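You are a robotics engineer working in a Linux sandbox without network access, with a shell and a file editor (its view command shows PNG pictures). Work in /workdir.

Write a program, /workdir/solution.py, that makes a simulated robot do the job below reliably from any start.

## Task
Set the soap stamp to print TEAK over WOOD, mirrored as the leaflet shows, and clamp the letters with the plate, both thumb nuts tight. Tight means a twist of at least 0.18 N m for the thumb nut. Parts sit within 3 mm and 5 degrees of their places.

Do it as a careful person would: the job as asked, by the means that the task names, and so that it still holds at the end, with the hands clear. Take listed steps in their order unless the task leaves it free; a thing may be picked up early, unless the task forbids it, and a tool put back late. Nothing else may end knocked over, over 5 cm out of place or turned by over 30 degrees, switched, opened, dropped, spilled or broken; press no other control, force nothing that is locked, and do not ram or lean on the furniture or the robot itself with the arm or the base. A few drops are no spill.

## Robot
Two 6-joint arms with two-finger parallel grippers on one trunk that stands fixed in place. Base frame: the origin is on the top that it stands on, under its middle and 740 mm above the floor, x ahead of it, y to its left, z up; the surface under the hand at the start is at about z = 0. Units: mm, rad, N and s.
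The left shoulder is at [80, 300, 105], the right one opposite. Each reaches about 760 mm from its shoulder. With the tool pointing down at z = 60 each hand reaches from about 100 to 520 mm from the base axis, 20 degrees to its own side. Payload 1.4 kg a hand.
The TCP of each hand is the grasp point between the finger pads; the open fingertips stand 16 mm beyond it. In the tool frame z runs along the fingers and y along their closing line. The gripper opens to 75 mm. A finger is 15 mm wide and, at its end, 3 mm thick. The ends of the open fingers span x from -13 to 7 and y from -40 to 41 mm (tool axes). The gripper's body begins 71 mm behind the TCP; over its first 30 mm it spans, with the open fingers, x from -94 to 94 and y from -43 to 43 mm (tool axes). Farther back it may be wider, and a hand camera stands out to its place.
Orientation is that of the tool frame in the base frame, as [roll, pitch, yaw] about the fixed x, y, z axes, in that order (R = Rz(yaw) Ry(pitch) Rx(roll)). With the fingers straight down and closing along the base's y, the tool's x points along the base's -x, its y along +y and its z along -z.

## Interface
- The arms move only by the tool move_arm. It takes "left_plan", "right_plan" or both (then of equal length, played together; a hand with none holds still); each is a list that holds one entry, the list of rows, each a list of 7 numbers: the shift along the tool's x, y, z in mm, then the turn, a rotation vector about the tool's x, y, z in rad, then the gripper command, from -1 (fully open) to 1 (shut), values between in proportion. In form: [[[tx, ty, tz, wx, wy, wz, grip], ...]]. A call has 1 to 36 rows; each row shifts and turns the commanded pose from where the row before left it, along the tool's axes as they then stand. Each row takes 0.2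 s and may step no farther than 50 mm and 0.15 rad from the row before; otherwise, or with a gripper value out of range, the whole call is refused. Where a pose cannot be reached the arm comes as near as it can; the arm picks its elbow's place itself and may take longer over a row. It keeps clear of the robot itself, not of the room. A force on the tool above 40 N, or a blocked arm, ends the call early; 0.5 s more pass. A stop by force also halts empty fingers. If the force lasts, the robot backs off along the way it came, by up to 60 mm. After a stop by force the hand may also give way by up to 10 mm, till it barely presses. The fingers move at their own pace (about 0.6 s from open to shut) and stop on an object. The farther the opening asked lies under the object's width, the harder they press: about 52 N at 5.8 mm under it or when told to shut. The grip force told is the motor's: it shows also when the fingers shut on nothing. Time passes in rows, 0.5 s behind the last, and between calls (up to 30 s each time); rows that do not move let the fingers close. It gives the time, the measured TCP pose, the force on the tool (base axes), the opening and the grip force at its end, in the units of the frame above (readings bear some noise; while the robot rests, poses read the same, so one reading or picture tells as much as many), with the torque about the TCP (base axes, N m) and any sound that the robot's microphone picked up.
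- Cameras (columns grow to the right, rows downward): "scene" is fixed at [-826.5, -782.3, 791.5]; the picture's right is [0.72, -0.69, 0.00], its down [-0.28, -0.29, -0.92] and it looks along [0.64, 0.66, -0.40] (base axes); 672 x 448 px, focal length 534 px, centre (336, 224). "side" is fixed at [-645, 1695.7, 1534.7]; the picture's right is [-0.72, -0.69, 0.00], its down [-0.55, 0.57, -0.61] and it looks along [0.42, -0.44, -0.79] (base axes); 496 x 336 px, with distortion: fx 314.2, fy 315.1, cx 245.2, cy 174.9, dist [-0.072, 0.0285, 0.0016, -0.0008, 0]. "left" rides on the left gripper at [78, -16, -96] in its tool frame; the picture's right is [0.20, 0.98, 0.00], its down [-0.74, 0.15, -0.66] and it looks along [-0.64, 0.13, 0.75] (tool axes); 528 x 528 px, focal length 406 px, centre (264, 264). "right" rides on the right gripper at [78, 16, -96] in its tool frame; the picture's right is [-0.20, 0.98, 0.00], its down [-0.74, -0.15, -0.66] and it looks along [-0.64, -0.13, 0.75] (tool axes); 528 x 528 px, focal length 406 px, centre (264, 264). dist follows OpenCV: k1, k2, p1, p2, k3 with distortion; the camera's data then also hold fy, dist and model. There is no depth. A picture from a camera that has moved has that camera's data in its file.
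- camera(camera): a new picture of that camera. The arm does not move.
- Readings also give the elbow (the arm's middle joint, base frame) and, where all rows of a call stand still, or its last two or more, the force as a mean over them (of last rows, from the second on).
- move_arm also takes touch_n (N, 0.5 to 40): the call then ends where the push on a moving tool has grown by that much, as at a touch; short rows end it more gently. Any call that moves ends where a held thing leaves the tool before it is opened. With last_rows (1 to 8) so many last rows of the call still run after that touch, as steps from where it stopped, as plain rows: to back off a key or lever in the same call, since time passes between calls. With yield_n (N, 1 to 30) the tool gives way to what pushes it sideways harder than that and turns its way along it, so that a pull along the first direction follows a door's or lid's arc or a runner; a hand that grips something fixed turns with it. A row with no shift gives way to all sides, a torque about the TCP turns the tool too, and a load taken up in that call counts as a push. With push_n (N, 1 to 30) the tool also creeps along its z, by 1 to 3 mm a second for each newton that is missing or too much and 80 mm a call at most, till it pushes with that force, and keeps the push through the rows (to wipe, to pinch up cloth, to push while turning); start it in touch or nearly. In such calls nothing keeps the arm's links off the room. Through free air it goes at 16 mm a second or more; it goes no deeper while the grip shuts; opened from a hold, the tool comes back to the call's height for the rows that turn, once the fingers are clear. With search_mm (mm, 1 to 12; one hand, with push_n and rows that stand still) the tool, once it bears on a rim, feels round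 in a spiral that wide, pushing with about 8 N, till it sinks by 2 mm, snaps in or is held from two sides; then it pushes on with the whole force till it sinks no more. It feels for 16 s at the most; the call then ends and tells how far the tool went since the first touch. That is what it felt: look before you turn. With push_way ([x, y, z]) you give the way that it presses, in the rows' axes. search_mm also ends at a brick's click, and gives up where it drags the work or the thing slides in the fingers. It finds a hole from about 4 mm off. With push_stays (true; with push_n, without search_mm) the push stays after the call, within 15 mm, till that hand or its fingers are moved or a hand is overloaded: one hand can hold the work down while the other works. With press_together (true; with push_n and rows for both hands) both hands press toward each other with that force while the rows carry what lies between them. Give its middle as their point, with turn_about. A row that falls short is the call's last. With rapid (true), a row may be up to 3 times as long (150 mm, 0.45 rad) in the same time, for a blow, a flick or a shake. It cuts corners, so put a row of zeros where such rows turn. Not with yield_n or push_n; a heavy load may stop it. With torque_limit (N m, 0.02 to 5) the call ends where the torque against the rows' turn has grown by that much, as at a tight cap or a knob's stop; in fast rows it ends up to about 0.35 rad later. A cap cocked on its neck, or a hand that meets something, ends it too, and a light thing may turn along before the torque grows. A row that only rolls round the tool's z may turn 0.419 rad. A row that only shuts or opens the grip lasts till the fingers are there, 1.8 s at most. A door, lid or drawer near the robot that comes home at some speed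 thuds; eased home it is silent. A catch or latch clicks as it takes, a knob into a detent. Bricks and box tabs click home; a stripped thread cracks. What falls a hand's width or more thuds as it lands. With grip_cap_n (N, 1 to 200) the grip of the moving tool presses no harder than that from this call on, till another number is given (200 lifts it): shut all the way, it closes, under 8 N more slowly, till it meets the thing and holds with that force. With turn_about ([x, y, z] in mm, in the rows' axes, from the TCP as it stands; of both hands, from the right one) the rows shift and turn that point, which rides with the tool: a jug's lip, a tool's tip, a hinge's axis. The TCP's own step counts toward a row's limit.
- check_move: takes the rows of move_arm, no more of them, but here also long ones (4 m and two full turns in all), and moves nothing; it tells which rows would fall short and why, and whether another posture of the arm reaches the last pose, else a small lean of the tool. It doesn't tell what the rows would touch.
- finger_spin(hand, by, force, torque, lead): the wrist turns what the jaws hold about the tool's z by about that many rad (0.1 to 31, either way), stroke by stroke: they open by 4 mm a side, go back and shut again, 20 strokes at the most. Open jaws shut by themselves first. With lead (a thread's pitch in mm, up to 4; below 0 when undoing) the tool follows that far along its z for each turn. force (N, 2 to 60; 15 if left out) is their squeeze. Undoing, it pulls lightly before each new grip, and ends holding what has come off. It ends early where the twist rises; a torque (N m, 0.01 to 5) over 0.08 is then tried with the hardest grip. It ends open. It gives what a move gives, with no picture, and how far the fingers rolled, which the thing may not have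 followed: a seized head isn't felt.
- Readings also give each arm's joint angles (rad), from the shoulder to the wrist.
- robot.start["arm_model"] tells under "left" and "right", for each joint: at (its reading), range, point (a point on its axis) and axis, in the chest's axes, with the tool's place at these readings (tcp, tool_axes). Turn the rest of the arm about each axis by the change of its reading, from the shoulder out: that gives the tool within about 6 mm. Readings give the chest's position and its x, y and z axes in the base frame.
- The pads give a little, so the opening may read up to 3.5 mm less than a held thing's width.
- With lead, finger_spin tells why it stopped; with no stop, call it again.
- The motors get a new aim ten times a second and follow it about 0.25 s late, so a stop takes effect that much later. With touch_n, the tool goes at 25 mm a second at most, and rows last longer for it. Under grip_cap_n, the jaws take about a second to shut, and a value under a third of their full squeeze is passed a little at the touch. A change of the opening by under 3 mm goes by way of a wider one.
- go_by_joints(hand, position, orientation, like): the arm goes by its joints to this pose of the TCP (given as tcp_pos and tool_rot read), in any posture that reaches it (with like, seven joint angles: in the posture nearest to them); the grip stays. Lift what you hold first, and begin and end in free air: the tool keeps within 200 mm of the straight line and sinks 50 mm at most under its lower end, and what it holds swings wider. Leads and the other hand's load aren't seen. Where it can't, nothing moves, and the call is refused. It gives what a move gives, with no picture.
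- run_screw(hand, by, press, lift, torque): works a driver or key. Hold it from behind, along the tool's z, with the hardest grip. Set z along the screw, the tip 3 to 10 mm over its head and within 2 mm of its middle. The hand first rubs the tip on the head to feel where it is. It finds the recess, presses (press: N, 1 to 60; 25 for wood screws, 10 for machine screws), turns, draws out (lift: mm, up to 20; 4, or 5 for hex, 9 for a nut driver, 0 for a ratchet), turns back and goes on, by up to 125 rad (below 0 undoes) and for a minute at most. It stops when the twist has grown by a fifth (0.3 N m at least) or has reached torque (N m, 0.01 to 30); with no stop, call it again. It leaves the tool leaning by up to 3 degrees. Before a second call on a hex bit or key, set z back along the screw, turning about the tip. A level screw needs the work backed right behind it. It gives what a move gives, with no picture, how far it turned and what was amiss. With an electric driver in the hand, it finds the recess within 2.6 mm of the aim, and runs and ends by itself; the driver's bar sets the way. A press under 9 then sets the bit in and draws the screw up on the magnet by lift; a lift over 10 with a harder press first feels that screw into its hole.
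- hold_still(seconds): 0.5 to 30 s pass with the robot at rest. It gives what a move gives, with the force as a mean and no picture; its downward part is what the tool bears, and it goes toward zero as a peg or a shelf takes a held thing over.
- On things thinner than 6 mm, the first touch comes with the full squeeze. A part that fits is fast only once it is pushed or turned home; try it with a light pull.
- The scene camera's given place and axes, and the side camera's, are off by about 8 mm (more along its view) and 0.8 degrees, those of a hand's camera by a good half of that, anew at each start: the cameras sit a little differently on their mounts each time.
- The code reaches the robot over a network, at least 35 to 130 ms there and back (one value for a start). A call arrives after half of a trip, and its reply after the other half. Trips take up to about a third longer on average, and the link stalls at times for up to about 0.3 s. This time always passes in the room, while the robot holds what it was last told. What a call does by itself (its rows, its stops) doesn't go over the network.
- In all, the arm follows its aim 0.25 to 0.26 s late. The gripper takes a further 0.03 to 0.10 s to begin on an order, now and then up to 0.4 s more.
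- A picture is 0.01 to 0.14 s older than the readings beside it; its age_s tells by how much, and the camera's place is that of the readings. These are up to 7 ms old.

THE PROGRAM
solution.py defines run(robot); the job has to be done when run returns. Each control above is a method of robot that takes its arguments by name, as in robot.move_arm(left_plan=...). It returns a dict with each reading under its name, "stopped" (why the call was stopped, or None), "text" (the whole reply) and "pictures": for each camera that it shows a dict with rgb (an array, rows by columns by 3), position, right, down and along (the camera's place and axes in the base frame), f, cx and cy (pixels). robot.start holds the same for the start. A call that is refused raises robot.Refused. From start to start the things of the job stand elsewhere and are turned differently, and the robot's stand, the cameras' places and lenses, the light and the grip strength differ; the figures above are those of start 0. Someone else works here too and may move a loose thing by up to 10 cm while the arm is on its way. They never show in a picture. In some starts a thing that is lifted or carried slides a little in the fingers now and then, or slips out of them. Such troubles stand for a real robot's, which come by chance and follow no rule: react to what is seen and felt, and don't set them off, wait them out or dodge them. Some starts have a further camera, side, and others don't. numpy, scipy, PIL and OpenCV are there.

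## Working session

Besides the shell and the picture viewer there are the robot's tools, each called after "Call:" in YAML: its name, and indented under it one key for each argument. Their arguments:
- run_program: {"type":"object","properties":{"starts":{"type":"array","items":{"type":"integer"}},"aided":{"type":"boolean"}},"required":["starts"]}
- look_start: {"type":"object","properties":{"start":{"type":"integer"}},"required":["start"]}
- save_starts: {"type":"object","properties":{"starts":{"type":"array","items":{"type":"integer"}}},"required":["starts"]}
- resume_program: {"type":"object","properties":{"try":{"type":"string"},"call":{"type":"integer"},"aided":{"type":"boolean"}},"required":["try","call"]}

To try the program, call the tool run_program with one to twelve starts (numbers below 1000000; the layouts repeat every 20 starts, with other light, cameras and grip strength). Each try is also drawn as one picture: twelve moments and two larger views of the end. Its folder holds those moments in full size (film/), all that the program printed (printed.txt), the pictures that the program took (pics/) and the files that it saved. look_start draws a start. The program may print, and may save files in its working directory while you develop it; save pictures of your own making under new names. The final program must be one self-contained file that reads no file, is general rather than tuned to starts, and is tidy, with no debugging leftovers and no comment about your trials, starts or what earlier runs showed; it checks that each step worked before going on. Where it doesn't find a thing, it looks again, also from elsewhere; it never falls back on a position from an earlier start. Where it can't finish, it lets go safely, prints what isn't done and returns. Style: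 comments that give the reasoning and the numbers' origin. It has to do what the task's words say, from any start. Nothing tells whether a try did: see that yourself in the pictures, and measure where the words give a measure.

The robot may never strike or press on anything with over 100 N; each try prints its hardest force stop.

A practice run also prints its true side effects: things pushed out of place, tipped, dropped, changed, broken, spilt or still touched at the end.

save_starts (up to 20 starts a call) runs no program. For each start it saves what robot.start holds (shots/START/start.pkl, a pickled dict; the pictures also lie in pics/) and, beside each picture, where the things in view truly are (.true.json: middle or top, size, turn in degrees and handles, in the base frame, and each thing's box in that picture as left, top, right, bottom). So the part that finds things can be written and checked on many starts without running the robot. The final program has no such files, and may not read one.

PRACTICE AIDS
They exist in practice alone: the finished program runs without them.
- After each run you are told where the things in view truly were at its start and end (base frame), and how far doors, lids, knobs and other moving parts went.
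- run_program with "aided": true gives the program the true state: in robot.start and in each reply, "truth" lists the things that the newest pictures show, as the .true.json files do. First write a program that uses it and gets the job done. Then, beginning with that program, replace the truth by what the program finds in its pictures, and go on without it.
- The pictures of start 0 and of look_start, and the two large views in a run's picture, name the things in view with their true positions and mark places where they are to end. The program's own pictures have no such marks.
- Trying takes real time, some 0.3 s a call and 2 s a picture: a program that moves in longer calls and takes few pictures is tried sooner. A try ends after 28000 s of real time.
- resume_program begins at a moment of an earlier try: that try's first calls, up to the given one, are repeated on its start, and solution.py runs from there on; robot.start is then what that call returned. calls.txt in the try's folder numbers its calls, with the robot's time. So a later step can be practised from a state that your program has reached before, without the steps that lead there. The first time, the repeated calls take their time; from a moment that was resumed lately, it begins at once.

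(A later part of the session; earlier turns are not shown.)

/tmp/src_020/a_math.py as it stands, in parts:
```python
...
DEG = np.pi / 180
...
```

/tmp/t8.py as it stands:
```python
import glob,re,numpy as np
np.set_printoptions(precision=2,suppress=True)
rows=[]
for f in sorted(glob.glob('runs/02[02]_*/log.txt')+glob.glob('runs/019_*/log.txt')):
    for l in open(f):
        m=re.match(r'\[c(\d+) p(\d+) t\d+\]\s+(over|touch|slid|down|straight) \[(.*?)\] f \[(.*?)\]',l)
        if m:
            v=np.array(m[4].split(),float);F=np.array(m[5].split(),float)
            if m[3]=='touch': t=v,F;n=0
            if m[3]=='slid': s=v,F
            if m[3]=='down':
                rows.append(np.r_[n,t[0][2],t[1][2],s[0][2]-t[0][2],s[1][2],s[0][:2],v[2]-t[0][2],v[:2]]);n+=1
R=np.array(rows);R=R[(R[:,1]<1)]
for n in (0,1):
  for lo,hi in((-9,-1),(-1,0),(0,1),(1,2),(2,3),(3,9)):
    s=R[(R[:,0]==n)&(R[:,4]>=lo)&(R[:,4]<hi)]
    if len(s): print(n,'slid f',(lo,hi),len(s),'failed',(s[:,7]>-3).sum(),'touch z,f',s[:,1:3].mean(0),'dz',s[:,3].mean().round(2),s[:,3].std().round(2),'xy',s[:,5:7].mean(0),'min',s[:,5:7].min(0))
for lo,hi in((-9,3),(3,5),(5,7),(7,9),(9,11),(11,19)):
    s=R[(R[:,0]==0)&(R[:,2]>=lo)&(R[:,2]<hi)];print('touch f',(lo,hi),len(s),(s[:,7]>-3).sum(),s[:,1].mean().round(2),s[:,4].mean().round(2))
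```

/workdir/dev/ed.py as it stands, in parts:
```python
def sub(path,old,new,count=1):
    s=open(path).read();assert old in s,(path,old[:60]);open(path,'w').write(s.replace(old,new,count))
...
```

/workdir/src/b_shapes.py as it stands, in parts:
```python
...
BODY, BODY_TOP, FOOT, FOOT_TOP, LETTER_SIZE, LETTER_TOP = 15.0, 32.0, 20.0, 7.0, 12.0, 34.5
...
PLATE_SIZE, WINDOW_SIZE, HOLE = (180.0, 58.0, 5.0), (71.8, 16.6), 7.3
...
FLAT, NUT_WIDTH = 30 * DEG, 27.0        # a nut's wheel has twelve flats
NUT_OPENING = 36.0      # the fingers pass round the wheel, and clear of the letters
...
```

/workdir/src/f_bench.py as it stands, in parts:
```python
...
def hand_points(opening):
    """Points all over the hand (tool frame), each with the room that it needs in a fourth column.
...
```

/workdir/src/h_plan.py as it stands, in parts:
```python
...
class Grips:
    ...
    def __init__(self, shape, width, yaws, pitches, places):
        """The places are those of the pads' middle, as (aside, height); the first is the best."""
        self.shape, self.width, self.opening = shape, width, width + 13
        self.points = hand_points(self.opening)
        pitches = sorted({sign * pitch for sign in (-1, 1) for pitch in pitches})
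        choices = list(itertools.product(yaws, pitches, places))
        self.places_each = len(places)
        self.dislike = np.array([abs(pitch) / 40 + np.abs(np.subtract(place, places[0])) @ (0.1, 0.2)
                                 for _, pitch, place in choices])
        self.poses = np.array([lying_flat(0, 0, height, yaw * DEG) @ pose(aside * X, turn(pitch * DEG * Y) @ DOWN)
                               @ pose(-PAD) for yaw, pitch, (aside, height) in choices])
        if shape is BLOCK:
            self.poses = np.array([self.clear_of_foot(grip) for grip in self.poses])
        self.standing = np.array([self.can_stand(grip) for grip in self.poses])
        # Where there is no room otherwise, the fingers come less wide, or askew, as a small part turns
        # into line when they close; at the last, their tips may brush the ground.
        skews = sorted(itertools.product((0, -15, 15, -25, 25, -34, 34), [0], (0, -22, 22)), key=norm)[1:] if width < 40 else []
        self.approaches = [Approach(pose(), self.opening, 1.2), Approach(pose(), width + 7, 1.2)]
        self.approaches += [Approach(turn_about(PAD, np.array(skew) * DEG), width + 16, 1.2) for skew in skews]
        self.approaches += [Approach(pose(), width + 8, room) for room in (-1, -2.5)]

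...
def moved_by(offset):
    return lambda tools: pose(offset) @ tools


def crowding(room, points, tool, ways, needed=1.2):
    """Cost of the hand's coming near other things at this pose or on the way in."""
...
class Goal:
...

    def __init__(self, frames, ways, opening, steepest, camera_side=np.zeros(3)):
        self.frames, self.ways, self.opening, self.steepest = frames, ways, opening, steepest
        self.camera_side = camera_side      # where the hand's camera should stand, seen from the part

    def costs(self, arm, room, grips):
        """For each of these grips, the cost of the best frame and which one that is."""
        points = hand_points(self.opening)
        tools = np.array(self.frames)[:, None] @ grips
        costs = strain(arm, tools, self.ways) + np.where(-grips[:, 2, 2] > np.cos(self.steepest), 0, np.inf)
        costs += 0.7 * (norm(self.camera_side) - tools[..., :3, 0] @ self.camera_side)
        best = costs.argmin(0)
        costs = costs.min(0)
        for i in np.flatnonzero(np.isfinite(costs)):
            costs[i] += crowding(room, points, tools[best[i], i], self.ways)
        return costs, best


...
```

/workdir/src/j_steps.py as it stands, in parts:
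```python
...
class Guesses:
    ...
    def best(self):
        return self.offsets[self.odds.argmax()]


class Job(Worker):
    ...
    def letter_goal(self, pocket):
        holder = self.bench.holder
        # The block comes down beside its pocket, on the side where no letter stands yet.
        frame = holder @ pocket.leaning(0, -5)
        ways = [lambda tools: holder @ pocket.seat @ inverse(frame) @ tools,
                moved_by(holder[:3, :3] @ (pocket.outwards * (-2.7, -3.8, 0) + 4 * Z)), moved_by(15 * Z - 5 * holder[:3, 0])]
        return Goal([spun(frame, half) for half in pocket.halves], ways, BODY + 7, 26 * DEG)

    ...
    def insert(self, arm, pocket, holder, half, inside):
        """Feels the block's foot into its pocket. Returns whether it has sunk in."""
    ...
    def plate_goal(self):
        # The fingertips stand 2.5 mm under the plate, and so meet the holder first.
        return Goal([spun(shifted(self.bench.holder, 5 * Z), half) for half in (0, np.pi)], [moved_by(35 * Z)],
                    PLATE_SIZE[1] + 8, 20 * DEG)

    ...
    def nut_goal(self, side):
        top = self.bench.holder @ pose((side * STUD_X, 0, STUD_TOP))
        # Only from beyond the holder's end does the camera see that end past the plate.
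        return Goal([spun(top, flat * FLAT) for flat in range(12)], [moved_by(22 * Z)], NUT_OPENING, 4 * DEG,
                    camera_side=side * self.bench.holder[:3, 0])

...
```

```bash
cd /workdir && python3 /tmp/t6.py > /tmp/t6.out; wc -l /tmp/t6.out; python3 - <<'E'
import numpy as np,re
R=[]
for l in open('/tmp/t6.out'):
    p=l.split();R.append((int(p[2]),p[3]=='True',float(p[4]),float(p[5]),float(p[6])))
R=np.array(R,float)
for lo,hi in((-9,-2),(-2,-1),(-1,0),(0,1),(1,2),(2,3),(3,5),(5,99)):
    s=R[(R[:,4]>=lo)&(R[:,4]<hi)];print((lo,hi),len(s),int((1-s[:,1]).sum()),np.bincount(s[:,0].astype(int),minlength=8))
E
cat src/b_shapes.py
```

```text
221 /tmp/t6.out
(-9, -2) 4 3 [0 1 0 0 0 0 0 3]
(-2, -1) 16 10 [0 6 2 1 0 0 3 4]
(-1, 0) 34 3 [0 7 4 7 0 4 8 4]
(0, 1) 25 7 [0 3 3 3 0 8 4 4]
(1, 2) 21 1 [0 3 3 0 0 5 5 5]
(2, 3) 16 0 [0 4 4 3 0 3 1 1]
(3, 5) 35 1 [0 5 5 6 0 4 7 8]
(5, 99) 70 12 [23  0  2  4 26  5  1  9]
# ----------------------------------------------------------------------------------------------
# The parts. All sizes were measured in hand-camera pictures.
# The holder's frame lies in the middle of its top face: x to the reader's right, y towards the
# leaflet. A block's frame lies in the middle of its sole, y towards the top of its letter. The
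# frames of the plate and of a nut lie in the middle of the underside.
# ----------------------------------------------------------------------------------------------

BOARD_TOP, BOARD_SIZE, BOARD_Y = 9.0, (850.0, 300.0), -30.0
HOLDER_TOP, HOLDER_SIZE = 24.2, (184.0, 72.0, 15.2)
POCKET_SIZE, POCKET_DEPTH, PITCH, ROW_Y = (15.8, 20.8), 7.0, 18.0, 17.0
STUD_X, STUD_TOP = 74.0, 15.0
BODY, BODY_TOP, FOOT, FOOT_TOP, LETTER_SIZE, LETTER_TOP = 15.0, 32.0, 20.0, 7.0, 12.0, 34.5
ROUNDING = 0.6          # by so much their rounded edges make blocks and plate look slimmer
PLATE_SIZE, WINDOW_SIZE, HOLE = (180.0, 58.0, 5.0), (71.8, 16.6), 7.3
PLATE_SEAT = 1.0        # the plate lies on the blocks' feet
RESTS_X, RESTS_Y, RESTS_TOP = 54.0, -115.0, 19.0
NUT_RADIUS, NUT_HEIGHT, COLLAR_RADIUS, COLLAR_HEIGHT, BORE = 14.0, 16.0, 8.0, 5.0, 6.0
FLAT, NUT_WIDTH = 30 * DEG, 27.0        # a nut's wheel has twelve flats
NUT_OPENING = 36.0      # the fingers pass round the wheel, and clear of the letters
TIGHT = 0.35            # N m: twice what is asked, since torques are only reckoned from the motors
THREAD = 1.0            # mm a turn: the studs are M6
NUT_TURNS = 6 * 2 * np.pi               # a nut slips 3 mm onto its stud, and is then 6 mm over the plate
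LEAFLET_Y, LEAFLET_WIDTH, LEAFLET_HEIGHT, LEAFLET_LEAN = 138.0, 420.0, 265.0, 28 * DEG
WALL_Y = 335.0

# Mirrored, each word runs from right to left, and the first word lies in the far row. This is
# also the order of the leaflet's steps.
SLOTS = [(letter, (1.5 - place) * PITCH, row * ROW_Y)
         for word, row in (("TEAK", 1), ("WOOD", -1)) for place, letter in enumerate(word)]

OUTLINE, RIM = range(2)             # kinds of edge: convex, or round an opening


def rectangle(x, y, width, depth):
    return [(x + i * width / 2, y + j * depth / 2) for i, j in ((-1, -1), (1, -1), (1, 1), (-1, 1))]


def polygon(x, y, radius, corners):
    angles = np.arange(corners) * 2 * np.pi / corners
    return np.c_[x + radius * np.cos(angles), y + radius * np.sin(angles)]


def circle(radius, z):
    return np.c_[polygon(0, 0, radius, 24), np.full(24, z)]


def prism_corners(outline, low, high):
    return np.array([(*corner, z) for z in (low, high) for corner in outline])


class Shape:
    """A part made of upright prisms, with points along its edges for matching it to pictures.

    Extras are further prisms of it, whose own edges don't show clearly.
    """

    def __init__(self, colour, prisms, openings=(), step=2.0, extras=()):
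        self.colour = colour
        self.solids = [prism_corners(*prism) for prism in prisms]
        self.bulk = self.solids + [prism_corners(*prism) for prism in extras]
        self.planes = [np.unique(ConvexHull(solid).equations.round(5), axis=0) for solid in self.bulk]
        self.corners = np.vstack(self.bulk)
        self.middle = (self.corners.min(0) + self.corners.max(0)) / 2
        # It rests on those faces of its hull over which its middle lies.
        hull = np.unique(ConvexHull(self.corners).equations.round(5), axis=0)
        feet = self.middle - hull[:, :3] * (hull @ np.r_[self.middle, 1])[:, None]
        self.ups = -hull[(feet @ hull[:, :3].T + hull[:, 3] < 0.01).all(1), :3]
        rows = []
        for outline, low, high in prisms:
            rows += self._ring(outline, high, Z, OUTLINE, step) + self._ring(outline, low, -Z, OUTLINE, step)
            normals = self._normals(outline)
            for i, corner in enumerate(outline):
                rows += self._line((*corner, low), (*corner, high), normals[i - 1], normals[i], OUTLINE, step)
        for outline, z in openings:
            rows += self._ring(outline, z, Z, RIM, step)
        self.edges = np.array(rows)
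        # Where one prism stands on another, the edges between them are no part of the outline.
        below = self.edges[:, :3] + 0.2 * self.edges[:, 6:9] - 0.2 * self.edges[:, 9:12]
        self.edges = self.edges[~self.contains(below) | (self.edges[:, 12] == RIM)]

    @staticmethod
    def _normals(outline):
        along = unit(np.roll(outline, -1, 0) - np.array(outline))
        return np.c_[along[:, 1], -along[:, 0], np.zeros(len(along))]

    def _ring(self, outline, z, face, kind, step):
        walls = self._normals(outline) * (-1 if kind == RIM else 1)
        return [row for i, wall in enumerate(walls) for row in self._line(
            (*outline[i], z), (*outline[(i + 1) % len(walls)], z), face, wall, kind, step)]

    @staticmethod
    def _line(start, end, face, other_face, kind, step):
        """Rows of point, direction, the normals of both faces and kind; none right at a corner."""
        start, end = np.array(start, float), np.array(end, float)
        length = norm(end - start)
        count, spare = max(1, round(length / step)), min(0.6, 0.2 * length)
        places = spare + (np.arange(count) + 0.5) / count * (length - 2 * spare)
        return [np.r_[start + unit(end - start) * place, unit(end - start), face, other_face, kind]
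                for place in places]

    def levelled(self, frame, within=np.inf):
        """The frame turned to the nearest way of resting, unless that moves a corner by more than so many mm."""
        axis = np.cross(frame[:3, :3] @ self.ups[(self.ups @ frame[2, :3]).argmax()], Z)
        level = turn_about(apply(frame, self.middle), unit(axis) * np.arcsin(norm(axis))) @ frame
        return level if np.abs(apply(level, self.corners) - apply(frame, self.corners)).max() < within else frame

    def grounded(self, frame):
        return shifted(frame, -apply(frame, self.corners)[:, 2].min() * Z)

    def resting(self, up):
        """The frame in which it rests over the origin with this side up."""
        return self.grounded(pose(rotation=turn(unit(np.cross(up, Z)) * np.arccos(up[2]))) @ pose(-self.middle))

    def leans(self, frame):
        return (self.ups @ frame[2, :3]).max() < np.cos(DEG)

    def contains(self, points):
        return np.any([(points @ p[:, :3].T + p[:, 3] < 0).all(1) for p in self.planes], axis=0)

    def meets(self, eye, points, beyond=False):
        """Whether the rays from the eye enter the part before these points (or at all)."""
        hit = np.zeros(len(points), bool)
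        for planes in self.planes:
            start = planes[:, :3] @ eye + planes[:, 3] + 0.05
            rate = (points - eye) @ planes[:, :3].T
            crossing = -start / np.where(np.abs(rate) < 1e-9, 1e-9, rate)
            enters = np.where(rate < 0, crossing, 0).max(1)
            leaves = np.where(rate >= 0, crossing, np.inf).min(1)
            hit |= (enters < leaves) & (beyond | (enters < 0.997))
        return hit


def holder_shape():
    length, depth, height = HOLDER_SIZE
    shape = Shape("blue", [(rectangle(0, 0, length, depth), -height, 0)],
                  [(rectangle(x, y, *POCKET_SIZE), 0) for _, x, y in SLOTS], step=3.5)
    # Wooden stops hide the middle of each side up to 8.5 mm under the top face.
    edges = shape.edges
    behind_stop = (edges[:, 8] < -0.5) & ((np.abs(edges[:, 0]) < 54) | (np.abs(edges[:, 1]) < 23))
    edges[behind_stop, :3] += 0.5 * edges[behind_stop, 9:12] + (height - 8.5) * Z
    return shape


def plate_shape():
    length, depth, height = PLATE_SIZE
    openings = [(outline, height) for side in (-1, 1) for outline in (
        rectangle(0, side * ROW_Y, *WINDOW_SIZE), polygon(side * STUD_X, 0, HOLE / 2, 12))]
    return Shape("steel", [(rectangle(0, 0, length - ROUNDING, depth - ROUNDING), 0, height)], openings, step=3.0)


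HOLDER = holder_shape()
PLATE = plate_shape()
BLOCK = Shape("brass", [(rectangle(0, 0, BODY - ROUNDING, FOOT - ROUNDING), 0.2, FOOT_TOP),
                        (rectangle(0, 0, BODY - ROUNDING, BODY - ROUNDING), FOOT_TOP, BODY_TOP)], step=1.6,
              extras=[(rectangle(0, 0, LETTER_SIZE, LETTER_SIZE), BODY_TOP + 0.2, LETTER_TOP)])
# A nut is a red wheel on a steel collar, which the wheel hides from above.
NUT = Shape("red", [(polygon(0, 0, NUT_RADIUS, 12), COLLAR_HEIGHT, NUT_HEIGHT)],
            [(polygon(0, 0, BORE / 2, 12), NUT_HEIGHT)], step=2.4,
            extras=[(polygon(0, 0, COLLAR_RADIUS, 8), 0, COLLAR_HEIGHT - 0.2)])
```

```bash
cd /workdir && cat src/f_bench.py; cat dev/p1.py
```

```text
# ----------------------------------------------------------------------------------------------
# What is known to lie on the bench
# ----------------------------------------------------------------------------------------------

def plain_to_see(rays):
    """Whether a part would be found along these rays to the camera: it is near enough, not seen
    too flat, and not from straight above, where it mirrors the lamp."""
    distance = np.linalg.norm(rays, axis=-1)
    return (distance < 370) & (np.cos(56 * DEG) * distance < rays[..., 2]) & (rays[..., 2] < np.cos(14 * DEG) * distance)


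def hand_points(opening):
    """Points all over the hand (tool frame), each with the room that it needs in a fourth column.

    The room grows away from the fingertips, since the hand's tilt is only known to 2 degrees or so.
    """
    points = []
    sections = FINGER_SECTIONS[::-1]
    for z in (16, 13, 9, 5, 0, -6, -13, -21, -32, -45, -58):
        far, near, thick = (np.interp(z, sections[:, 0], sections[:, i]) for i in (1, 2, 3))
        points += [(x, sign * (opening / 2 + outwards), z, (16 - z) / 30) for sign in (-1, 1)
                   for x in np.linspace(far, near, 4 if z > -10 else 5) for outwards in (0, thick)]
    points += [(x, y, -71, 4) for x in np.linspace(-94, 94, 13) for y in np.linspace(-43, 43, 6)]
    points += [(x, y, z, 6) for x in (-94, -47, 0, 47, 98) for y in (-43, 0, 43) for z in (-101, -135)]
    points += [(*-WRIST_TO_TCP, 85)]        # the wrist, whose motor stands out
    return np.array(points)


def placed(tool, points):
    return np.c_[apply(tool, points[:, :3]), points[:, 3]]


def clearance(points):
    """Room between such points and the table."""
    return (points[:, 2] - points[:, 3]).min()


class Thing:
    """A block, a nut or the plate."""

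    def __init__(self, shape, frame):
        self.shape, self.frame, self.worth = shape, frame, 0.0
        self.votes = np.zeros((len(LETTERS), 4))        # for each letter at each quarter turn of the frame
        self.in_place = False       # put where it is to end
        self.looks = []             # poses of the tool from which it was looked at closely
        self.bad_grips = []         # arms and poses of the tool with which it could not be taken
        self.bad_spots = []         # places where it could not be set down

    @property
    def middle(self):
        return apply(self.frame, self.shape.middle)

    @property
    def upright(self):
        return self.frame[2, 2] > 0.97

    @property
    def letter(self):
        return LETTERS[self.votes.max(1).argmax()] if self.votes.any() else None

    @property
    def symmetric(self):
        return self.letter in ("O", "N", "I")

    @property
    def lead(self):
        """By how much its letter, this way round, leads all other readings."""
        rivals = self.votes.copy()
        rivals[self.votes.max(1).argmax(), ::2 if self.symmetric else 4] = 0
        return self.votes.max() - rivals.max()

    @property
    def known(self):
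        """A lying block shows its letter at such a slant that it may well be misread."""
        return self.shape is not BLOCK or self.upright and self.lead > SURE

    def absorb(self, sighting, newest_counts=False):
        """Takes over what a picture shows, where that is better than what was known."""
        count = {BLOCK: 4 if sighting.frame[2, 2] > 0.9 else 2, NUT: 12, PLATE: 2}[self.shape]
        twins = [spun(sighting.frame, 2 * np.pi * i / count) for i in range(count)]
        steps = int(np.argmin([norm(difference(self.frame, twin)[3:]) for twin in twins]))
        alike = norm(difference(self.frame, twins[steps])[3:]) < 0.5
        if newest_counts or sighting.worth > 0.9 * self.worth and (alike or sighting.merit > 0.6):
            self.frame, self.worth = twins[steps], sighting.worth
            self.votes *= alike
        elif not alike:
            return
        if self.shape is BLOCK:
            # Older votes fade, so that good views can overrule them.
            self.votes *= 1 - 0.1 * min(sighting.votes.max(), 2)
            self.votes += np.roll(sighting.votes, -steps * 4 // count, 1)
            best = self.votes[self.votes.max(1).argmax()]
            quarter = int((best[:2] + best[2:] if self.symmetric else best).argmax())
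            self.frame, self.votes = spun(self.frame, quarter * np.pi / 2), np.roll(self.votes, -quarter, 1)


class Bench:
    """The fixtures, placed by the holder's frame, and the loose things among them."""

    def __init__(self):
        self.holder, self.things = None, []
        # Boxes, as frame and half sizes, and how far they are padded. The robot refuses to bring a
        # hand within 70 mm of the axis of an arm's base.
        self.fixtures = [(pose(), (56, 56, 100), 0), (pose(-75 * X), (45, 35, 600), 0)]      # the mast
        self.fixtures += [(pose(base * (1, 1, 0)), (0, 0, 100), 76) for base in BASE.values()]
        # The places to search: all within the arms' reach.
        self.cells = np.array([(x, y, 20.0) for x in range(80, 720, 30) for y in range(-540, 541, 30)
                               if np.hypot(x - 60, abs(y) - 300) < 680])
        self.wanting = np.ones(len(self.cells), int)        # in how many more pictures each is to be seen
        self.last_loss = np.array([350.0, 0, 0])            # a search spreads from here

    def search_anew(self, around=None):
        room = self.obstacles(fixtures_only=True)
        self.wanting = np.array([int(room(np.r_[cell + 20 * Z, 0][None]) > 8) for cell in self.cells])
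        if around is not None:
            # What is lost mostly lies close by, but may be hidden or washed out in any one picture.
            self.last_loss = around
            self.wanting[np.linalg.norm((self.cells - around)[:, :2], axis=1) < 130] *= 2
        for thing in self.things:
            thing.looks = thing.looks[-1:]

    def set_holder(self, frame):
        self.holder = frame
        self.leaflet = frame @ pose((0, LEAFLET_Y, -HOLDER_TOP), turn(-LEAFLET_LEAN * X))
        length, depth, height = HOLDER_SIZE
        slope = LEAFLET_HEIGHT / np.cos(LEAFLET_LEAN)
        boxes = [((0, BOARD_Y, -HOLDER_TOP), (BOARD_SIZE[0] / 2, BOARD_SIZE[1] / 2, BOARD_TOP)),
                 (-height * Z, (length / 2, depth / 2, height)),
                 (-height * Z, (length / 2 + 12, 22, 7)), (-height * Z, (52, depth / 2 + 12, 7)),      # its stops
                 ((0, LEAFLET_Y + 100, -HOLDER_TOP), (LEAFLET_WIDTH / 2, 100, 4)),     # the leaflet's foot
                 ((0, LEAFLET_Y + 140, 0), (130, 60, 120)),                            # and its prop
                 ((0, WALL_Y + 100, 0), (2000, 100, 2000))]
        for side in (-1, 1):
            boxes += [(side * STUD_X * X, (3, 3, STUD_TOP)), ((side * RESTS_X, RESTS_Y, -HOLDER_TOP), (6, 46, RESTS_TOP))]
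        self.fixtures[4:] = [(frame @ pose(middle), half, 0) for middle, half in boxes]
        self.fixtures += [(self.leaflet @ pose((0, 4, slope / 2)), (LEAFLET_WIDTH / 2, 4, slope / 2), 6)]

    @property
    def on_rests(self):
        return self.holder @ pose((0, RESTS_Y, RESTS_TOP - HOLDER_TOP))

    def ground_at(self, point, thing=None):
        """Height of what a thing would rest on there."""
        for plate in self.all(PLATE):
            if plate is not thing and (np.abs(apply(inverse(plate.frame), point)[:2]) < PLATE.corners.max(0)[:2] - 4).all():
                return plate.frame[2, 3] + PLATE_SIZE[2]
        x, y, _ = apply(inverse(self.holder), point)
        if abs(x) < HOLDER_SIZE[0] / 2 - 4 and abs(y) < HOLDER_SIZE[1] / 2 - 4:
            return HOLDER_TOP
        return BOARD_TOP if self.inside_board(point) > 0 else 0.0

    def settled(self, thing, ray=-Z):
        """A loose thing's frame, brought to the ground along a ray if it was seen near it."""
        gap = apply(thing.frame, thing.shape.corners)[:, 2].min() - self.ground_at(thing.middle, thing)
        return shifted(thing.frame, ray * gap / max(-ray[2], 0.5) * (abs(gap) < 6 and not thing.in_place))

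    def inside_board(self, point):
        return (np.array(BOARD_SIZE) / 2 - np.abs(apply(inverse(self.holder), point)[:2] - (0, BOARD_Y))).min()

    def all(self, shape):
        return [thing for thing in self.things if thing.shape is shape]

    def loose(self, shape):
        return [thing for thing in self.all(shape) if not thing.in_place]

    def obstacles(self, ignoring=None, fixtures_only=False):
        """Returns a function that gives the least room left round points of four columns."""
        boxes = [(*box, False) for box in self.fixtures]
        for thing in self.things:
            if thing is not ignoring and not fixtures_only:
                solids = thing.shape.solids if thing.shape is BLOCK else [thing.shape.corners]
                frame = self.settled(thing)
                boxes += [(frame @ pose((solid.max(0) + solid.min(0)) / 2), np.ptp(solid, axis=0) / 2, 0.3, not thing.in_place)
                          for solid in solids]
        frames, halves, paddings, loose = (np.array(column, float) for column in zip(*boxes))
        into = np.linalg.inv(frames)[:, :3]

        def room(points):
            middle = points[:, :3].mean(0)
            extent = np.linalg.norm(points[:, :3] - middle, axis=1).max() + points[:, 3].max() + 30
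            near = (np.abs(into[..., :3] @ middle + into[..., 3]) - halves).max(1) - paddings < extent
            beyond = np.abs(into[near, :, :3] @ points[:, :3].T + into[near, :, 3:]) - halves[near, :, None]
            distance = np.linalg.norm(np.maximum(beyond, 0), axis=1) + np.minimum(beyond.max(1), 0) - paddings[near, None]
            # Under the hand's body a loose thing is out of the camera's sight, so it gets twice the room.
            distance -= loose[near, None] * np.minimum(points[:, 3], 5)
            return (np.minimum(distance.min(0, initial=np.inf), points[:, 2]) - points[:, 3]).min()

        return room

    def behind_leaflet(self, eye, points):
        eye, points = apply(inverse(self.leaflet), eye), apply(inverse(self.leaflet), np.atleast_2d(points))
        crossing = eye + (points - eye) * eye[1] / np.minimum(eye[1] - points[:, 1:2], -1e-6)
        return (points[:, 1] > -5) & (np.abs(crossing[:, 0]) < LEAFLET_WIDTH / 2 + 15)

    def take_in(self, shot, view, target=None):
        """Brings the things up to date with a picture. Returns whether it shows the target."""
        shown = self.update(shot, view, BLOCK, target) + self.update(shot, view, NUT, target)
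        if target in self.loose(PLATE) or not self.all(PLATE):
            shown += self.update_plate(shot, view)
        self.wanting -= (shot.look_up(shot.well_inside(view & (glare(shot.rgb) < 0.5)), shot.pixel_of(self.cells))
                         & ~self.behind_leaflet(shot.camera[:3, 3], self.cells)
                         & plain_to_see(shot.camera[:3, 3] - self.cells))
        return target in shown

    def update_plate(self, shot, view):
        view = view & (shot.cover([(shot.seen_from_here(thing.frame), BLOCK) for thing in self.all(BLOCK)], 3) == 0)
        sighting = find_plate(shot, view, [plate.frame for plate in self.all(PLATE)])
        if sighting is None:
            return []
        if not self.all(PLATE):
            self.things.append(Thing(PLATE, sighting.frame))
        self.all(PLATE)[0].absorb(sighting, True)
        return self.all(PLATE)

    def sightings(self, shot, view, shape, target):
        """The loose blocks, or nuts, in a picture, best first. The target is first sought where it was."""
        eye, taken = shot.camera[:3, 3], [thing for thing in self.all(shape) if thing.in_place]
        expected = [sight(shot, shape, self.settled(target, unit(target.middle - eye)), view)] if target in self.loose(shape) else []
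        expected = [sighting for sighting in expected if sighting.share > 0.55 and sighting.in_view > 0.5]
        taken += [sighting for sighting in expected if sighting.share > 0.75]
        rest = view & (shot.cover([(shot.seen_from_here(one.frame), shape) for one in taken], 13) == 0)
        others = [sighting for sighting in find_parts(shot, shape, rest, self.ground_at)
                  if not self.behind_leaflet(eye, sighting.middle)[0]
                  and all(norm(one.middle - sighting.middle) > 15 for one in taken)]
        for sighting in expected:
            rivals = [other for other in others if norm(other.middle - sighting.middle) < 15]
            if all(rival.share < sighting.share + 0.12 for rival in rivals):
                return [sighting] + sorted(set(others) - set(rivals), key=lambda other: -other.worth)
        return sorted(others, key=lambda other: -other.worth)

    def update(self, shot, view, shape, target):
        """Matches the blocks, or the nuts, in a picture to the known ones. Returns those that it shows well."""
        unseen, shown = self.loose(shape), []
        for sighting in self.sightings(shot, view, shape, target):
            thing = min(unseen, key=lambda one: norm(one.middle - sighting.middle), default=None)
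            # Errors of the camera's pose grow with the distance; so did those of the earlier sighting.
            if thing is None or norm(thing.middle - sighting.middle) > 14 + 0.04 * sighting.distance:
                crowded = any(norm(one.middle - sighting.middle) < 16 for one in self.all(shape))
                if sighting.merit < 0.6 or sighting.in_view < 0.6 or crowded:
                    continue
                thing = Thing(shape, sighting.frame)
                self.things.append(thing)
            else:
                unseen.remove(thing)
            shown += [thing] * (sighting.share > 0.55)
            thing.absorb(sighting, thing is target and thing in shown)
        self.forget_missing(shot, view, unseen)
        return shown

    def forget_missing(self, shot, view, things):
        """Drops things whose place is in plain view and shows nothing of their colour."""
        for thing in things:
            frame = shot.seen_from_here(thing.frame)
            place = view & (shot.paint(shot.blank(), frame, thing.shape.solids) > 0)
            whole = shot.look_up(view, shot.project(frame, thing.shape.edges[:, :3])).mean() > 0.85
            if whole and place.any() and norm(frame[:3, 3]) < 340:
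                if (evidence_of(shot, thing.shape.colour, view)[place] > -0.1).mean() < 0.1:
                    self.things.remove(thing)
                    if thing.known or thing.looks:
                        self.search_anew(thing.middle)

    def free_spots(self, thing):
        """Frames in which a thing can be set down: flat and empty, on the board or close beside it."""
        if thing.shape is PLATE:
            return np.array([self.on_rests, spun(self.on_rests, np.pi)])
        room = self.obstacles(thing)
        spots = [np.r_[cell[:2], self.ground_at(cell)] for cell in self.cells[self.cells[:, 0] < 480]
                 if abs(self.inside_board(cell)) > 24 and self.inside_board(cell) > -90
                 and all(norm((cell - bad)[:2]) > 45 for bad in thing.bad_spots)]
        ring = np.c_[np.vstack([(0, 0), polygon(0, 0, 16, 6), polygon(0, 0, 32, 14)]), np.full(21, 6), np.zeros(21)]
        return np.array([lying_flat(*spot, yaw * DEG) for spot in spots
                         if spot[2] <= BOARD_TOP and room(ring + np.r_[spot, 0]) > 2.5 for yaw in range(0, 360, 15)])
def dbg(*a):pass
exec(open('/workdir/dev/lib.py').read())
def sim(s,seed,flip):
    j=true_job(s,seed,flip);b=j.bench;out=[]
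    for a in j.arms: a.reading=a.aim=forward(a.side,a.joints_for(a.facing(-40,170,160)))
    def carry(t,goal,final,name):
        txt=name+('' if t.upright else '~')+':'
        for k in range(5):
            pl=Planner(j.arms,b,t,goal);p=pl.choose_grip()
            if p is None: txt+='NONE(%d,%d)'%tuple(t.middle[:2]);break
            a,g,d=p.arm,p.grip,p.direct;txt+=a.side[0]+('*' if p.approach.opening!=pl.grips.opening else '')
            if a.route(drawn_back(t.frame@g@p.approach.skew),p.approach.opening) is None: txt+='!way'
            if d: break
            c=pl.choose_spot([(a,g,0.)])
            if c[2] is None: txt+='NOSPOT';break
            t.frame=c[2]@inverse(g)
            if t.frame[2,2]>.5: t.frame=lying_flat(*t.frame[:2,3],b.ground_at(t.middle),yaw_of(t.frame))
        else: txt+='LOOP'
        t.frame=b.holder@final;t.in_place=True;out.append(txt)
    for p in j.pockets:
        ts=[t for t in b.loose(BLOCK) if t.letter==p.letter]
        if ts: carry(ts[0],j.letter_goal(p),p.seat,p.letter)
        else: out.append(p.letter+'?')
    carry(b.loose(PLATE)[0],j.plate_goal(),pose(Z),'P')
    for side in(-1,1):
        if b.loose(NUT): carry(b.loose(NUT)[0],j.nut_goal(side),pose((side*STUD_X,0,6)),'n')
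    return ' '.join(out)
seed=int(sys.argv[1])
for s in ([int(x) for x in sys.argv[2].split(',')] if len(sys.argv)>2 else range(20)):
    t=time.time();print(s,sim(s,seed*100+s,seed%2),'%.0fs'%(time.time()-t),flush=True)
```

```bash
cd /workdir && python3 /tmp/t8.py; python3 /tmp/t4.py | cut -c1-220 | head -70
```

```text
0 slid f (-9, -1) 41 failed 4 touch z,f [-2.98  5.  ] dz -0.17 1.06 xy [-0.73 -0.58] min [-2.38 -4.26]
0 slid f (-1, 0) 139 failed 13 touch z,f [-2.95  5.52] dz -0.2 0.72 xy [-0.56 -0.34] min [-3.03 -2.61]
0 slid f (0, 1) 63 failed 11 touch z,f [-2.84  5.66] dz -0.3 0.79 xy [-0.42 -0.34] min [-2.95 -3.63]
0 slid f (1, 2) 25 failed 11 touch z,f [-2.85  5.71] dz 0.03 0.53 xy [0.19 0.77] min [-2.27 -1.98]
0 slid f (2, 3) 10 failed 8 touch z,f [-2.29  7.22] dz 0.48 0.43 xy [-0.2   1.06] min [-2.22 -1.66]
0 slid f (3, 9) 17 failed 15 touch z,f [-2.2   8.71] dz 0.44 0.41 xy [1.21 2.12] min [-1.75 -2.54]
1 slid f (-9, -1) 5 failed 3 touch z,f [-1.59  5.76] dz 0.39 0.48 xy [-3.34 -2.69] min [-5.36 -5.67]
1 slid f (-1, 0) 21 failed 8 touch z,f [-2.65  6.23] dz -0.15 1.27 xy [-0.81 -0.72] min [-5.53 -5.29]
1 slid f (0, 1) 16 failed 7 touch z,f [-2.43  6.33] dz -0.42 1.02 xy [-0.42 -0.78] min [-4.25 -2.39]
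1 slid f (1, 2) 6 failed 6 touch z,f [-2.77  7.84] dz 0.09 0.36 xy [-0.05  0.75] min [-2.81 -3.93]
1 slid f (2, 3) 4 failed 4 touch z,f [-2.65  7.63] dz -0.09 0.3 xy [0.23 2.57] min [-1.3  1.9]
1 slid f (3, 9) 5 failed 4 touch z,f [-2.56  8.55] dz 0.2 0.47 xy [0.43 2.16] min [-0.51  1.18]
touch f (-9, 3) 48 11 -4.21 -0.23
touch f (3, 5) 54 12 -3.43 -0.14
touch f (5, 7) 99 14 -2.8 -0.06
touch f (7, 9) 64 12 -2.1 -0.09
touch f (9, 11) 23 8 -1.61 1.14
touch f (11, 19) 7 5 -0.98 3.08
314
touch with f>5 [-4.23   -4.0892 -3.75   -2.28    1.784   4.3048  4.66  ] 209
accepted 262 [-13.     -11.8778 -11.1595  -9.55    -8.635   -7.8275  -6.4905  -5.1466
  -4.37  ]
019_start41 116 touch (np.float64(-0.54), np.float64(8.4)) [((1.24, -2.2, -2.18), 10.2), ((-1.35, -4.2, -2.57), 12.71)] None (0.98, 129)
019_start41 127 touch (np.float64(-1.09), np.float64(7.8)) [((0.73, -1.49, -2.51), 11.3), ((-2.05, -3.78, -2.89), 13.5)] None (0.98, 134)
019_start41 138 touch (np.float64(-0.08), np.float64(10.6)) [((2.47, -1.63, -2.13), 12.2), ((-0.86, -2.64, -2.27), 14.1)] None (0.99, 133)
019_start41 193 touch (np.float64(-3.83), np.float64(6.7)) [((-1.09, 4.11, -4.76), 15.6), ((-0.43, 1.71, -9.76), 4.2)] 0.8 (0.76, 97)
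019_start41 215 touch (np.float64(-3.75), np.float64(9.1)) [((-1.56, 2.95, -4.45), 15.27), ((-0.81, 0.29, -7.75), 8.68)] 0.63 (0.64, 76)
019_start41 265 touch (np.float64(-3.14), np.float64(7.8)) [((-1.47, 2.36, -3.6), 16.76), ((-0.08, -0.39, -7.91), 5.29)] 0.65 (0.63, 70)
019_start42 203 touch (np.float64(-2.01), np.float64(3.71)) [((-0.35, 2.45, -2.31), 8.51), ((-0.27, 0.42, -2.67), 8.31)] None (0.96, 171)
019_start42 214 touch (np.float64(-1.95), np.float64(7.6)) [((-0.44, 0.54, -2.78), 9.32), ((-0.27, -1.05, -7.03), 2.72)] 0.92 (0.97, 173)
019_start42 256 touch (np.float64(-1.61), np.float64(6.61)) [((2.64, 0.8, -2.15), 15.52), ((2.07, -0.47, -8.16), 8.71)] 0.84 (0.77, 40)
019_start44 74 touch (np.float64(0.66), np.float64(12.2)) [((0.68, 3.98, -4.47), 8.0)] 0.93 (0.88, 161)
019_start44 147 touch (np.float64(-1.16), np.float64(10.89)) [((1.64, 0.9, -1.08), 13.11), ((0.23, 1.55, -7.24), 6.49)] 0.81 (0.98, 131)
019_start44 169 touch (np.float64(-2.8), np.float64(8.1)) [((0.13, 1.96, -3.24), 15.69), ((0.35, 1.91, -3.61), 15.69)] None (0.81, 78)
019_start46 79 touch (np.float64(-2.32), np.float64(6.69)) [((2.39, 0.76, -2.74), 10.8), ((0.53, 0.84, -9.11), 4.51)] 0.65 (0.97, 145)
019_start49 208 touch (np.float64(-2.52), np.float64(9.9)) [((3.07, 1.68, -3.01), 14.51), ((0.74, 0.59, -8.17), 3.11)] 0.91 (0.98, 196)
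019_start49 231 touch (np.float64(-0.27), np.float64(10.58)) [((2.61, 1.28, -0.38), 16.98), ((2.49, 0.0, -5.54), 5.5)] 0.82 (0.62, 50)
019_start50 123 touch (np.float64(-2.28), np.float64(2.59)) [((3.8, -3.9, -1.75), 5.09), ((0.71, 0.13, -8.47), 1.99)] 0.9 (0.81, 91)
019_start50 149 touch (np.float64(-1.03), np.float64(8.2)) [((3.85, 0.03, -0.07), 12.9), ((1.59, 0.05, -6.13), 8.1)] None (0.97, 152)
019_start50 175 touch (np.float64(3.05), np.float64(9.99)) [((3.78, 0.05, -2.08), 4.89), ((3.14, -0.25, -2.07), 3.2)] None (0.82, 82)
019_start50 186 touch (np.float64(2.82), np.float64(8.0)) [((3.29, 0.34, -2.26), 4.19), ((3.23, 0.2, -2.09), 3.79)] None (0.79, 81)
019_start50 197 touch (np.float64(2.21), np.float64(9.08)) [((3.68, -0.21, -3.36), 3.59), ((3.6, -0.3, -3.06), 3.39)] None (0.79, 84)
019_start50 208 touch (np.float64(1.76), np.float64(7.48)) [((2.68, 0.23, -3.58), 3.29), ((2.79, 0.33, -3.96), 4.39)] None (0.79, 85)
019_start50 219 touch (np.float64(1.16), np.float64(8.08)) [((2.93, 0.01, -4.37), 3.29)] 0.88 (0.79, 88)
019_start51 230 touch (np.float64(-3.34), np.float64(11.5)) [((2.39, 2.44, -4.04), 16.11), ((2.13, 0.66, -3.62), 15.71)] None (0.98, 194)
019_start51 261 touch (np.float64(1.63), np.float64(8.8)) [((-2.13, 1.07, 1.17), 13.2), ((-3.39, 0.02, 1.77), 11.39)] None (0.59, 47)
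019_start51 272 touch (np.float64(2.84), np.float64(8.8)) [((-1.93, 1.1, 2.48), 9.41), ((-3.91, -0.12, 2.76), 7.7)] None (0.61, 52)
019_start51 283 touch (np.float64(2.43), np.float64(13.1)) [((0.59, 2.63, 2.28), 9.01), ((-2.18, 0.98, 2.62), 11.89)] None (0.58, 49)
019_start51 294 touch (np.float64(1.4), np.float64(11.1)) [((-1.59, 0.54, 1.19), 11.3), ((-3.72, 0.45, 1.3), 10.1)] None (0.55, 44)
019_start51 305 touch (np.float64(-1.33), np.float64(6.52)) [((2.71, -0.06, -5.63), -0.54)] 0.86 (0.56, 47)
020_start45 218 touch (np.float64(-2.8), np.float64(6.3)) [((-0.36, 1.9, -3.78), 10.6), ((-0.35, 1.51, -4.38), 13.8)] None (0.76, 93)
020_start45 287 touch (np.float64(-0.52), np.float64(8.7)) [((3.16, -0.63, -5.67), 6.2)] 0.82 (0.61, 54)
020_start49 199 touch (np.float64(0.11), np.float64(10.2)) [((0.68, -0.47, -5.55), 5.0)] 0.91 (0.98, 196)
020_start51 193 touch (np.float64(-2.95), np.float64(3.31)) [((0.94, 0.09, -3.81), 13.51), ((1.22, -1.27, -8.41), 3.8)] 0.94 (0.98, 190)
020_start52 235 touch (np.float64(-0.42), np.float64(15.01)) [((-0.52, 2.07, -0.96), 24.59), ((-0.94, -1.44, -5.11), 11.61)] 0.72 (0.58, 92)
020_start53 98 touch (np.float64(-1.9), np.float64(7.3)) [((1.01, 0.13, -2.06), 10.9), ((-0.09, 0.05, -8.15), 2.7)] 0.72 (0.99, 144)
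020_start54 208 touch (np.float64(-3.63), np.float64(3.51)) [((-1.66, 1.57, -5.55), 8.58), ((-1.42, 1.06, -5.93), 9.58)] None (0.84, 110)
020_start54 219 touch (np.float64(-4.05), np.float64(3.19)) [((-0.49, 0.43, -5.71), 8.88), ((-1.19, 0.86, -5.54), 6.99)] None (0.8, 101)
020_start54 230 touch (np.float64(-3.48), np.float64(6.31)) [((0.49, 1.65, -5.17), 7.89), ((-0.62, 1.95, -5.13), 7.18)] None (0.58, 74)
020_start54 241 touch (np.float64(-3.42), np.float64(-0.0)) [((-3.05, -0.35, -5.27), 8.49), ((-3.11, -2.5, -5.32), 11.4)] None (0.67, 88)
020_start55 173 touch (np.float64(-1.58), np.float64(8.49)) [((0.52, -0.1, -2.02), 9.01), ((0.39, -0.65, -7.29), 1.91)] 0.95 (0.98, 192)
020_start56 210 touch (np.float64(-0.76), np.float64(9.77)) [((2.18, 0.06, -5.44), 5.99)] 0.82 (0.57, 47)
020_start57 205 touch (np.float64(-4.19), np.float64(5.72)) [((-0.01, 2.68, -4.9), 16.25), ((-0.18, 2.61, -5.24), 17.36)] None (0.77, 84)
020_start57 216 touch (np.float64(-4.35), np.float64(4.6)) [((0.25, 2.6, -5.22), 15.37), ((0.27, 2.26, -5.25), 17.37)] None (0.66, 69)
020_start57 262 touch (np.float64(-3.13), np.float64(6.91)) [((-0.19, 1.88, -3.84), 15.17), ((-0.48, 1.8, -3.97), 17.98)] None (0.73, 104)
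020_start57 273 touch (np.float64(-3.11), np.float64(5.7)) [((-0.54, 1.13, -3.81), 14.86), ((0.91, -0.95, -9.36), 5.49)] 0.66 (0.72, 101)
020_start58 241 touch (np.float64(-4.89), np.float64(4.31)) [((0.28, 2.62, -5.39), 12.17), ((1.16, 0.24, -8.08), 8.57)] 0.68 (0.8, 82)
020_start59 261 touch (np.float64(-1.5), np.float64(11.7)) [((1.5, 1.61, -2.0), 13.7), ((1.06, -1.07, -6.95), 4.4)] 0.92 (0.98, 188)
020_start59 307 touch (np.float64(-4.82), np.float64(3.1)) [((-0.07, 2.41, -6.28), 13.99), ((1.16, 0.88, -11.17), 5.59)] 0.64 (0.61, 70)
022_start80 229 touch (np.float64(-2.26), np.float64(0.4)) [((-0.97, -1.45, -5.24), 6.68), ((-2.31, -1.84, -4.47), 8.22)] None (0.61, 46)
022_start80 261 touch (np.float64(-1.96), np.float64(9.01)) [((2.13, 1.96, -2.79), 15.28), ((1.13, 2.38, -2.88), 14.69)] None (0.68, 72)
022_start80 272 touch (np.float64(-2.35), np.float64(10.31)) [((2.9, 3.63, -2.73), 14.5), ((-0.39, 2.42, -3.11), 15.09)] None (0.65, 69)
022_start80 283 touch (np.float64(-2.08), np.float64(10.3)) [((1.69, 4.58, -2.28), 12.08), ((-1.52, 3.02, -2.86), 13.78)] None (0.62, 64)
022_start81 169 touch (np.float64(-3.4), np.float64(5.6)) [((-0.92, 3.07, -3.78), 14.29), ((-1.03, 2.6, -3.94), 15.89)] None (0.71, 91)
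022_start82 205 touch (np.float64(-2.0), np.float64(8.29)) [((0.45, 2.27, -2.66), 9.71), ((0.08, 0.35, -7.6), 2.21)] 0.92 (0.96, 175)
022_start83 240 touch (np.float64(-0.87), np.float64(8.9)) [((-0.73, 1.36, -1.33), 10.63), ((0.02, -0.34, -6.49), 2.01)] 0.89 (0.98, 189)
022_start89 318 touch (np.float64(-1.12), np.float64(7.1)) [((2.56, 1.58, -1.11), 12.9), ((-0.25, -0.57, -6.83), 1.7)] 0.92 (0.98, 189)
022_start89 402 touch (np.float64(-1.94), np.float64(6.9)) [((-2.31, 2.24, -2.48), 14.8), ((-2.14, 1.9, -2.47), 12.3)] None (0.59, 83)
022_start89 413 touch (np.float64(-4.84), np.float64(3.71)) [((-0.68, -0.06, -6.61), 11.67), ((-0.76, 0.12, -6.48), 12.67)] None (0.69, 92)
022_start89 424 touch (np.float64(-3.97), np.float64(1.0)) [((-1.46, 1.14, -5.62), 12.37), ((-1.55, 1.03, -5.52), 13.05)] None (0.71, 94)
022_start89 435 touch (np.float64(-3.33), np.float64(4.51)) [((-1.72, 0.92, -5.76), 9.17), ((-2.09, 0.85, -6.16), 9.58)] None (0.71, 92)
022_start89 446 touch (np.float64(-3.77), np.float64(4.91)) [((-1.38, 0.19, -5.79), 10.46), ((-1.13, 0.13, -6.01), 9.56)] None (0.71, 96)
022_start89 457 touch (np.float64(-4.09), np.float64(1.29)) [((-1.8, 0.98, -6.27), 11.39), ((-2.13, 0.64, -6.44), 10.57)] None (0.72, 96)
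022_start89 468 touch (np.float64(-3.61), np.float64(4.21)) [((-2.03, 1.26, -6.08), 9.07), ((-1.5, 0.95, -6.07), 10.78)] None (0.7, 92)
022_start89 494 touch (np.float64(4.48), np.float64(21.39)) [((2.93, 3.74, 4.53), 16.8), ((3.92, 2.59, 4.37), 19.5)] None (0.75, 60)
022_start89 505 touch (np.float64(4.36), np.float64(22.01)) [((7.39, 3.06, 4.36), 17.51), ((4.72, 0.55, -1.7), 11.0)] None (0.75, 39)
022_start89 516 touch (np.float64(-2.93), np.float64(2.75)) [((4.65, 0.69, -4.25), 6.68), ((4.75, 0.97, -4.59), 5.53)] None (0.68, 42)
022_start89 527 touch (np.float64(3.67), np.float64(15.11)) [((5.79, 3.13, 4.77), 12.81), ((4.07, 0.41, -1.05), 8.3)] None (0.62, 48)
```

```bash
cd /workdir && cat dev/ed.py && python3 - <<'E'
import sys;sys.path.insert(0,'dev')
from ed import *
sub('src/h_plan.py','''    def __init__(self, frames, ways, opening, steepest, camera_side=np.zeros(3)):
        self.frames, self.ways, self.opening, self.steepest = frames, ways, opening, steepest
        self.camera_side = camera_side      # where the hand's camera should stand, seen from the part
''','''    def __init__(self, frames, ways, width, opening, steepest, camera_side=np.zeros(3)):
        self.frames, self.ways, self.opening, self.steepest = frames, ways, opening, steepest
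        self.points = np.vstack([hand_points(width), hand_points(opening)])     # holding it, and letting go
        self.camera_side = camera_side      # where the hand's camera should stand, seen from the part
''')
sub('src/h_plan.py','''        points = hand_points(self.opening)
        tools = np.array(self.frames)''','''        tools = np.array(self.frames)''')
sub('src/h_plan.py','crowding(room, points, tools[best[i], i], self.ways)','crowding(room, self.points, tools[best[i], i], self.ways)')
sub('src/j_steps.py','ways, BODY + 7, 26 * DEG)','ways, BODY, BODY + 7, 26 * DEG)')
sub('src/j_steps.py','''                    PLATE_SIZE[1] + 8, 20 * DEG)''','''                    PLATE_SIZE[1], PLATE_SIZE[1] + 8, 20 * DEG)''')
sub('src/j_steps.py','''[moved_by(22 * Z)], NUT_OPENING, 4 * DEG,
                    camera_side''','''[moved_by(22 * Z)], NUT_WIDTH, NUT_OPENING,
                    4 * DEG, camera_side''')
E
./build.sh dev; (python3 dev/p1.py 1 > /tmp/p1a.txt &  python3 dev/p1.py 2 > /tmp/p1b.txt; wait); cat /tmp/p1a.txt /tmp/p1b.txt
```

```text
def sub(path,old,new,count=1):
    s=open(path).read();assert old in s,(path,old[:60]);open(path,'w').write(s.replace(old,new,count))
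def between(path,a,b,new):
    s=open(path).read();i=s.index(a);j=s.index(b,i) if b else len(s);open(path,'w').write(s[:i]+new+s[j:])
built 0.6 s
0 T:r E~:rrl A:rl K:l W:r O:r O:l D? P:r n:l n:r 5s
1 T:rl E:l A:rl K:l W:l O:r*l O:l D:rl P:l n:l n:r 5s
2 T:r E~:lrl A:r K:ll W:l O:r O:r D:r P:r n:l n:r 4s
3 T:r E:l A:r K:l W:l O:r O~:rr D:r P:r n:rl n:r 3s
4 T:rl E:l A:rl K:l W:l O:l O:r D:r P:l n:l n:l 3s
5 T:r E:ll A:rl K:l W:l O:r O:r D:r P:r n:l n:r 3s
6 T:r E:l A:l K:l W:r O:r O:r D:r P:r n:l n:r 2s
7 T:r E:l A:r K:r W:l O:r O:l D:rr P:l n:l n:r 3s
8 T:l E:ll A:rl K:ll W:l*r O:r O:r D:r P:r n:l n~:rr 6s
9 T? E:l A:rl K:ll W:l O:lr O? D:r P:r n:l n:r 4s
10 T:r E? A:r K:l W:r O:rr O:lr D:r P:r n:r 2s
11 T:rl E:l A:rl K:l W? O:r O:ll D:l P:l n:l n:l 3s
12 T:rl E:l A:rl K? W:l O:l O:l D:l P:l n:l n:l 3s
13 T:r E:ll A:r K:l W:l O:r O:r D:r P:r n:l n:r 2s
14 T:r E:rl A:r K:ll W:lr O~:rrr O:l D:rr P:r n:l n:r 8s
15 T:r E:ll A:r K:l W:lr O:r O:l D:r P:r n:l n~:lr 4s
16 T:r E:l A:r K:l W~:rr O:r O:l D:r P:r n:l n:r 3s
17 T:rl E? A:l K:l W:l O:r O:l D:rl P:l n:l n:r 3s
18 T~:rrl E:l A:l K:l W:l O:r O:l D:r P:l n:l n:r 4s
19 T:r E:ll A:l K:l W~:ll O:r O:l D:l P:l n:l n:r 4s
0 T:r E~:rrl A:rl K:l W:r O:r O:l D? P:r n:l n:r 5s
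1 T:rl E:l A:l K:l W:l O:r*l O:l D:rl P:l n:l n:r 4s
2 T:r E~:ll A:r K:ll W:l O:r O:r D:r P:r n:l n:r 3s
3 T:r E:l A:r K:l W:l O:r O~:llr D:r P:r n:r n:r 6s
4 T:rl E:l A:rl K:l W:l O:l O:r D:r P:l n:l n:l 3s
5 T:r E:ll A:rl K:l W:l O:r O:r D:r P:r n:l n:r 3s
6 T:r E:l A:l K:l W:r O:r O:r D:r P:r n:l n:r 2s
7 T:r E:l A:r K:r W:l O:r O:l D:rl P:l n:l n:r 3s
8 T:l E:ll A:rl K:r W:l*r O:r O:r D:r P:r n:l n~:rr 6s
9 T? E:l A:rl K:ll W:l O:lr O? D:r P:r n:l n:r 4s
10 T:r E? A:r K:l W:r O:rr O:lr D:r P:r n:r 2s
11 T:rl E:l A:rl K:l W? O:r O:ll D:l P:l n:l n:l 3s
12 T:rl E:l A:rl K? W:l O:l O:l D:l P:l n:l n:l 3s
13 T:rl E:ll A:r K:l W:l O:r O:r D:r P:r n:l n:r 3s
14 T:r E:rl A:r K:ll W:lr O~:rrr O:l D:rr P:r n:l n:r 8s
15 T:r E:ll A:r K:l W:lr O:r O:l D:r P:r n:l n~:rr 3s
16 T:r E:l A:r K:l W~:rr O:r O:l D:r P:r n:l n:r 2s
17 T:rl E? A:l K:l W:l O:r O:l D:rl P:l n:l n:r 3s
18 T~:rll E:l A:l K:l W:l O:r O:l D:r P:l n:l n:r 4s
19 T:r E:ll A:l K:l W~:NONE(549,269) O:r O:l D:l P:l n:l n:r 5s
```

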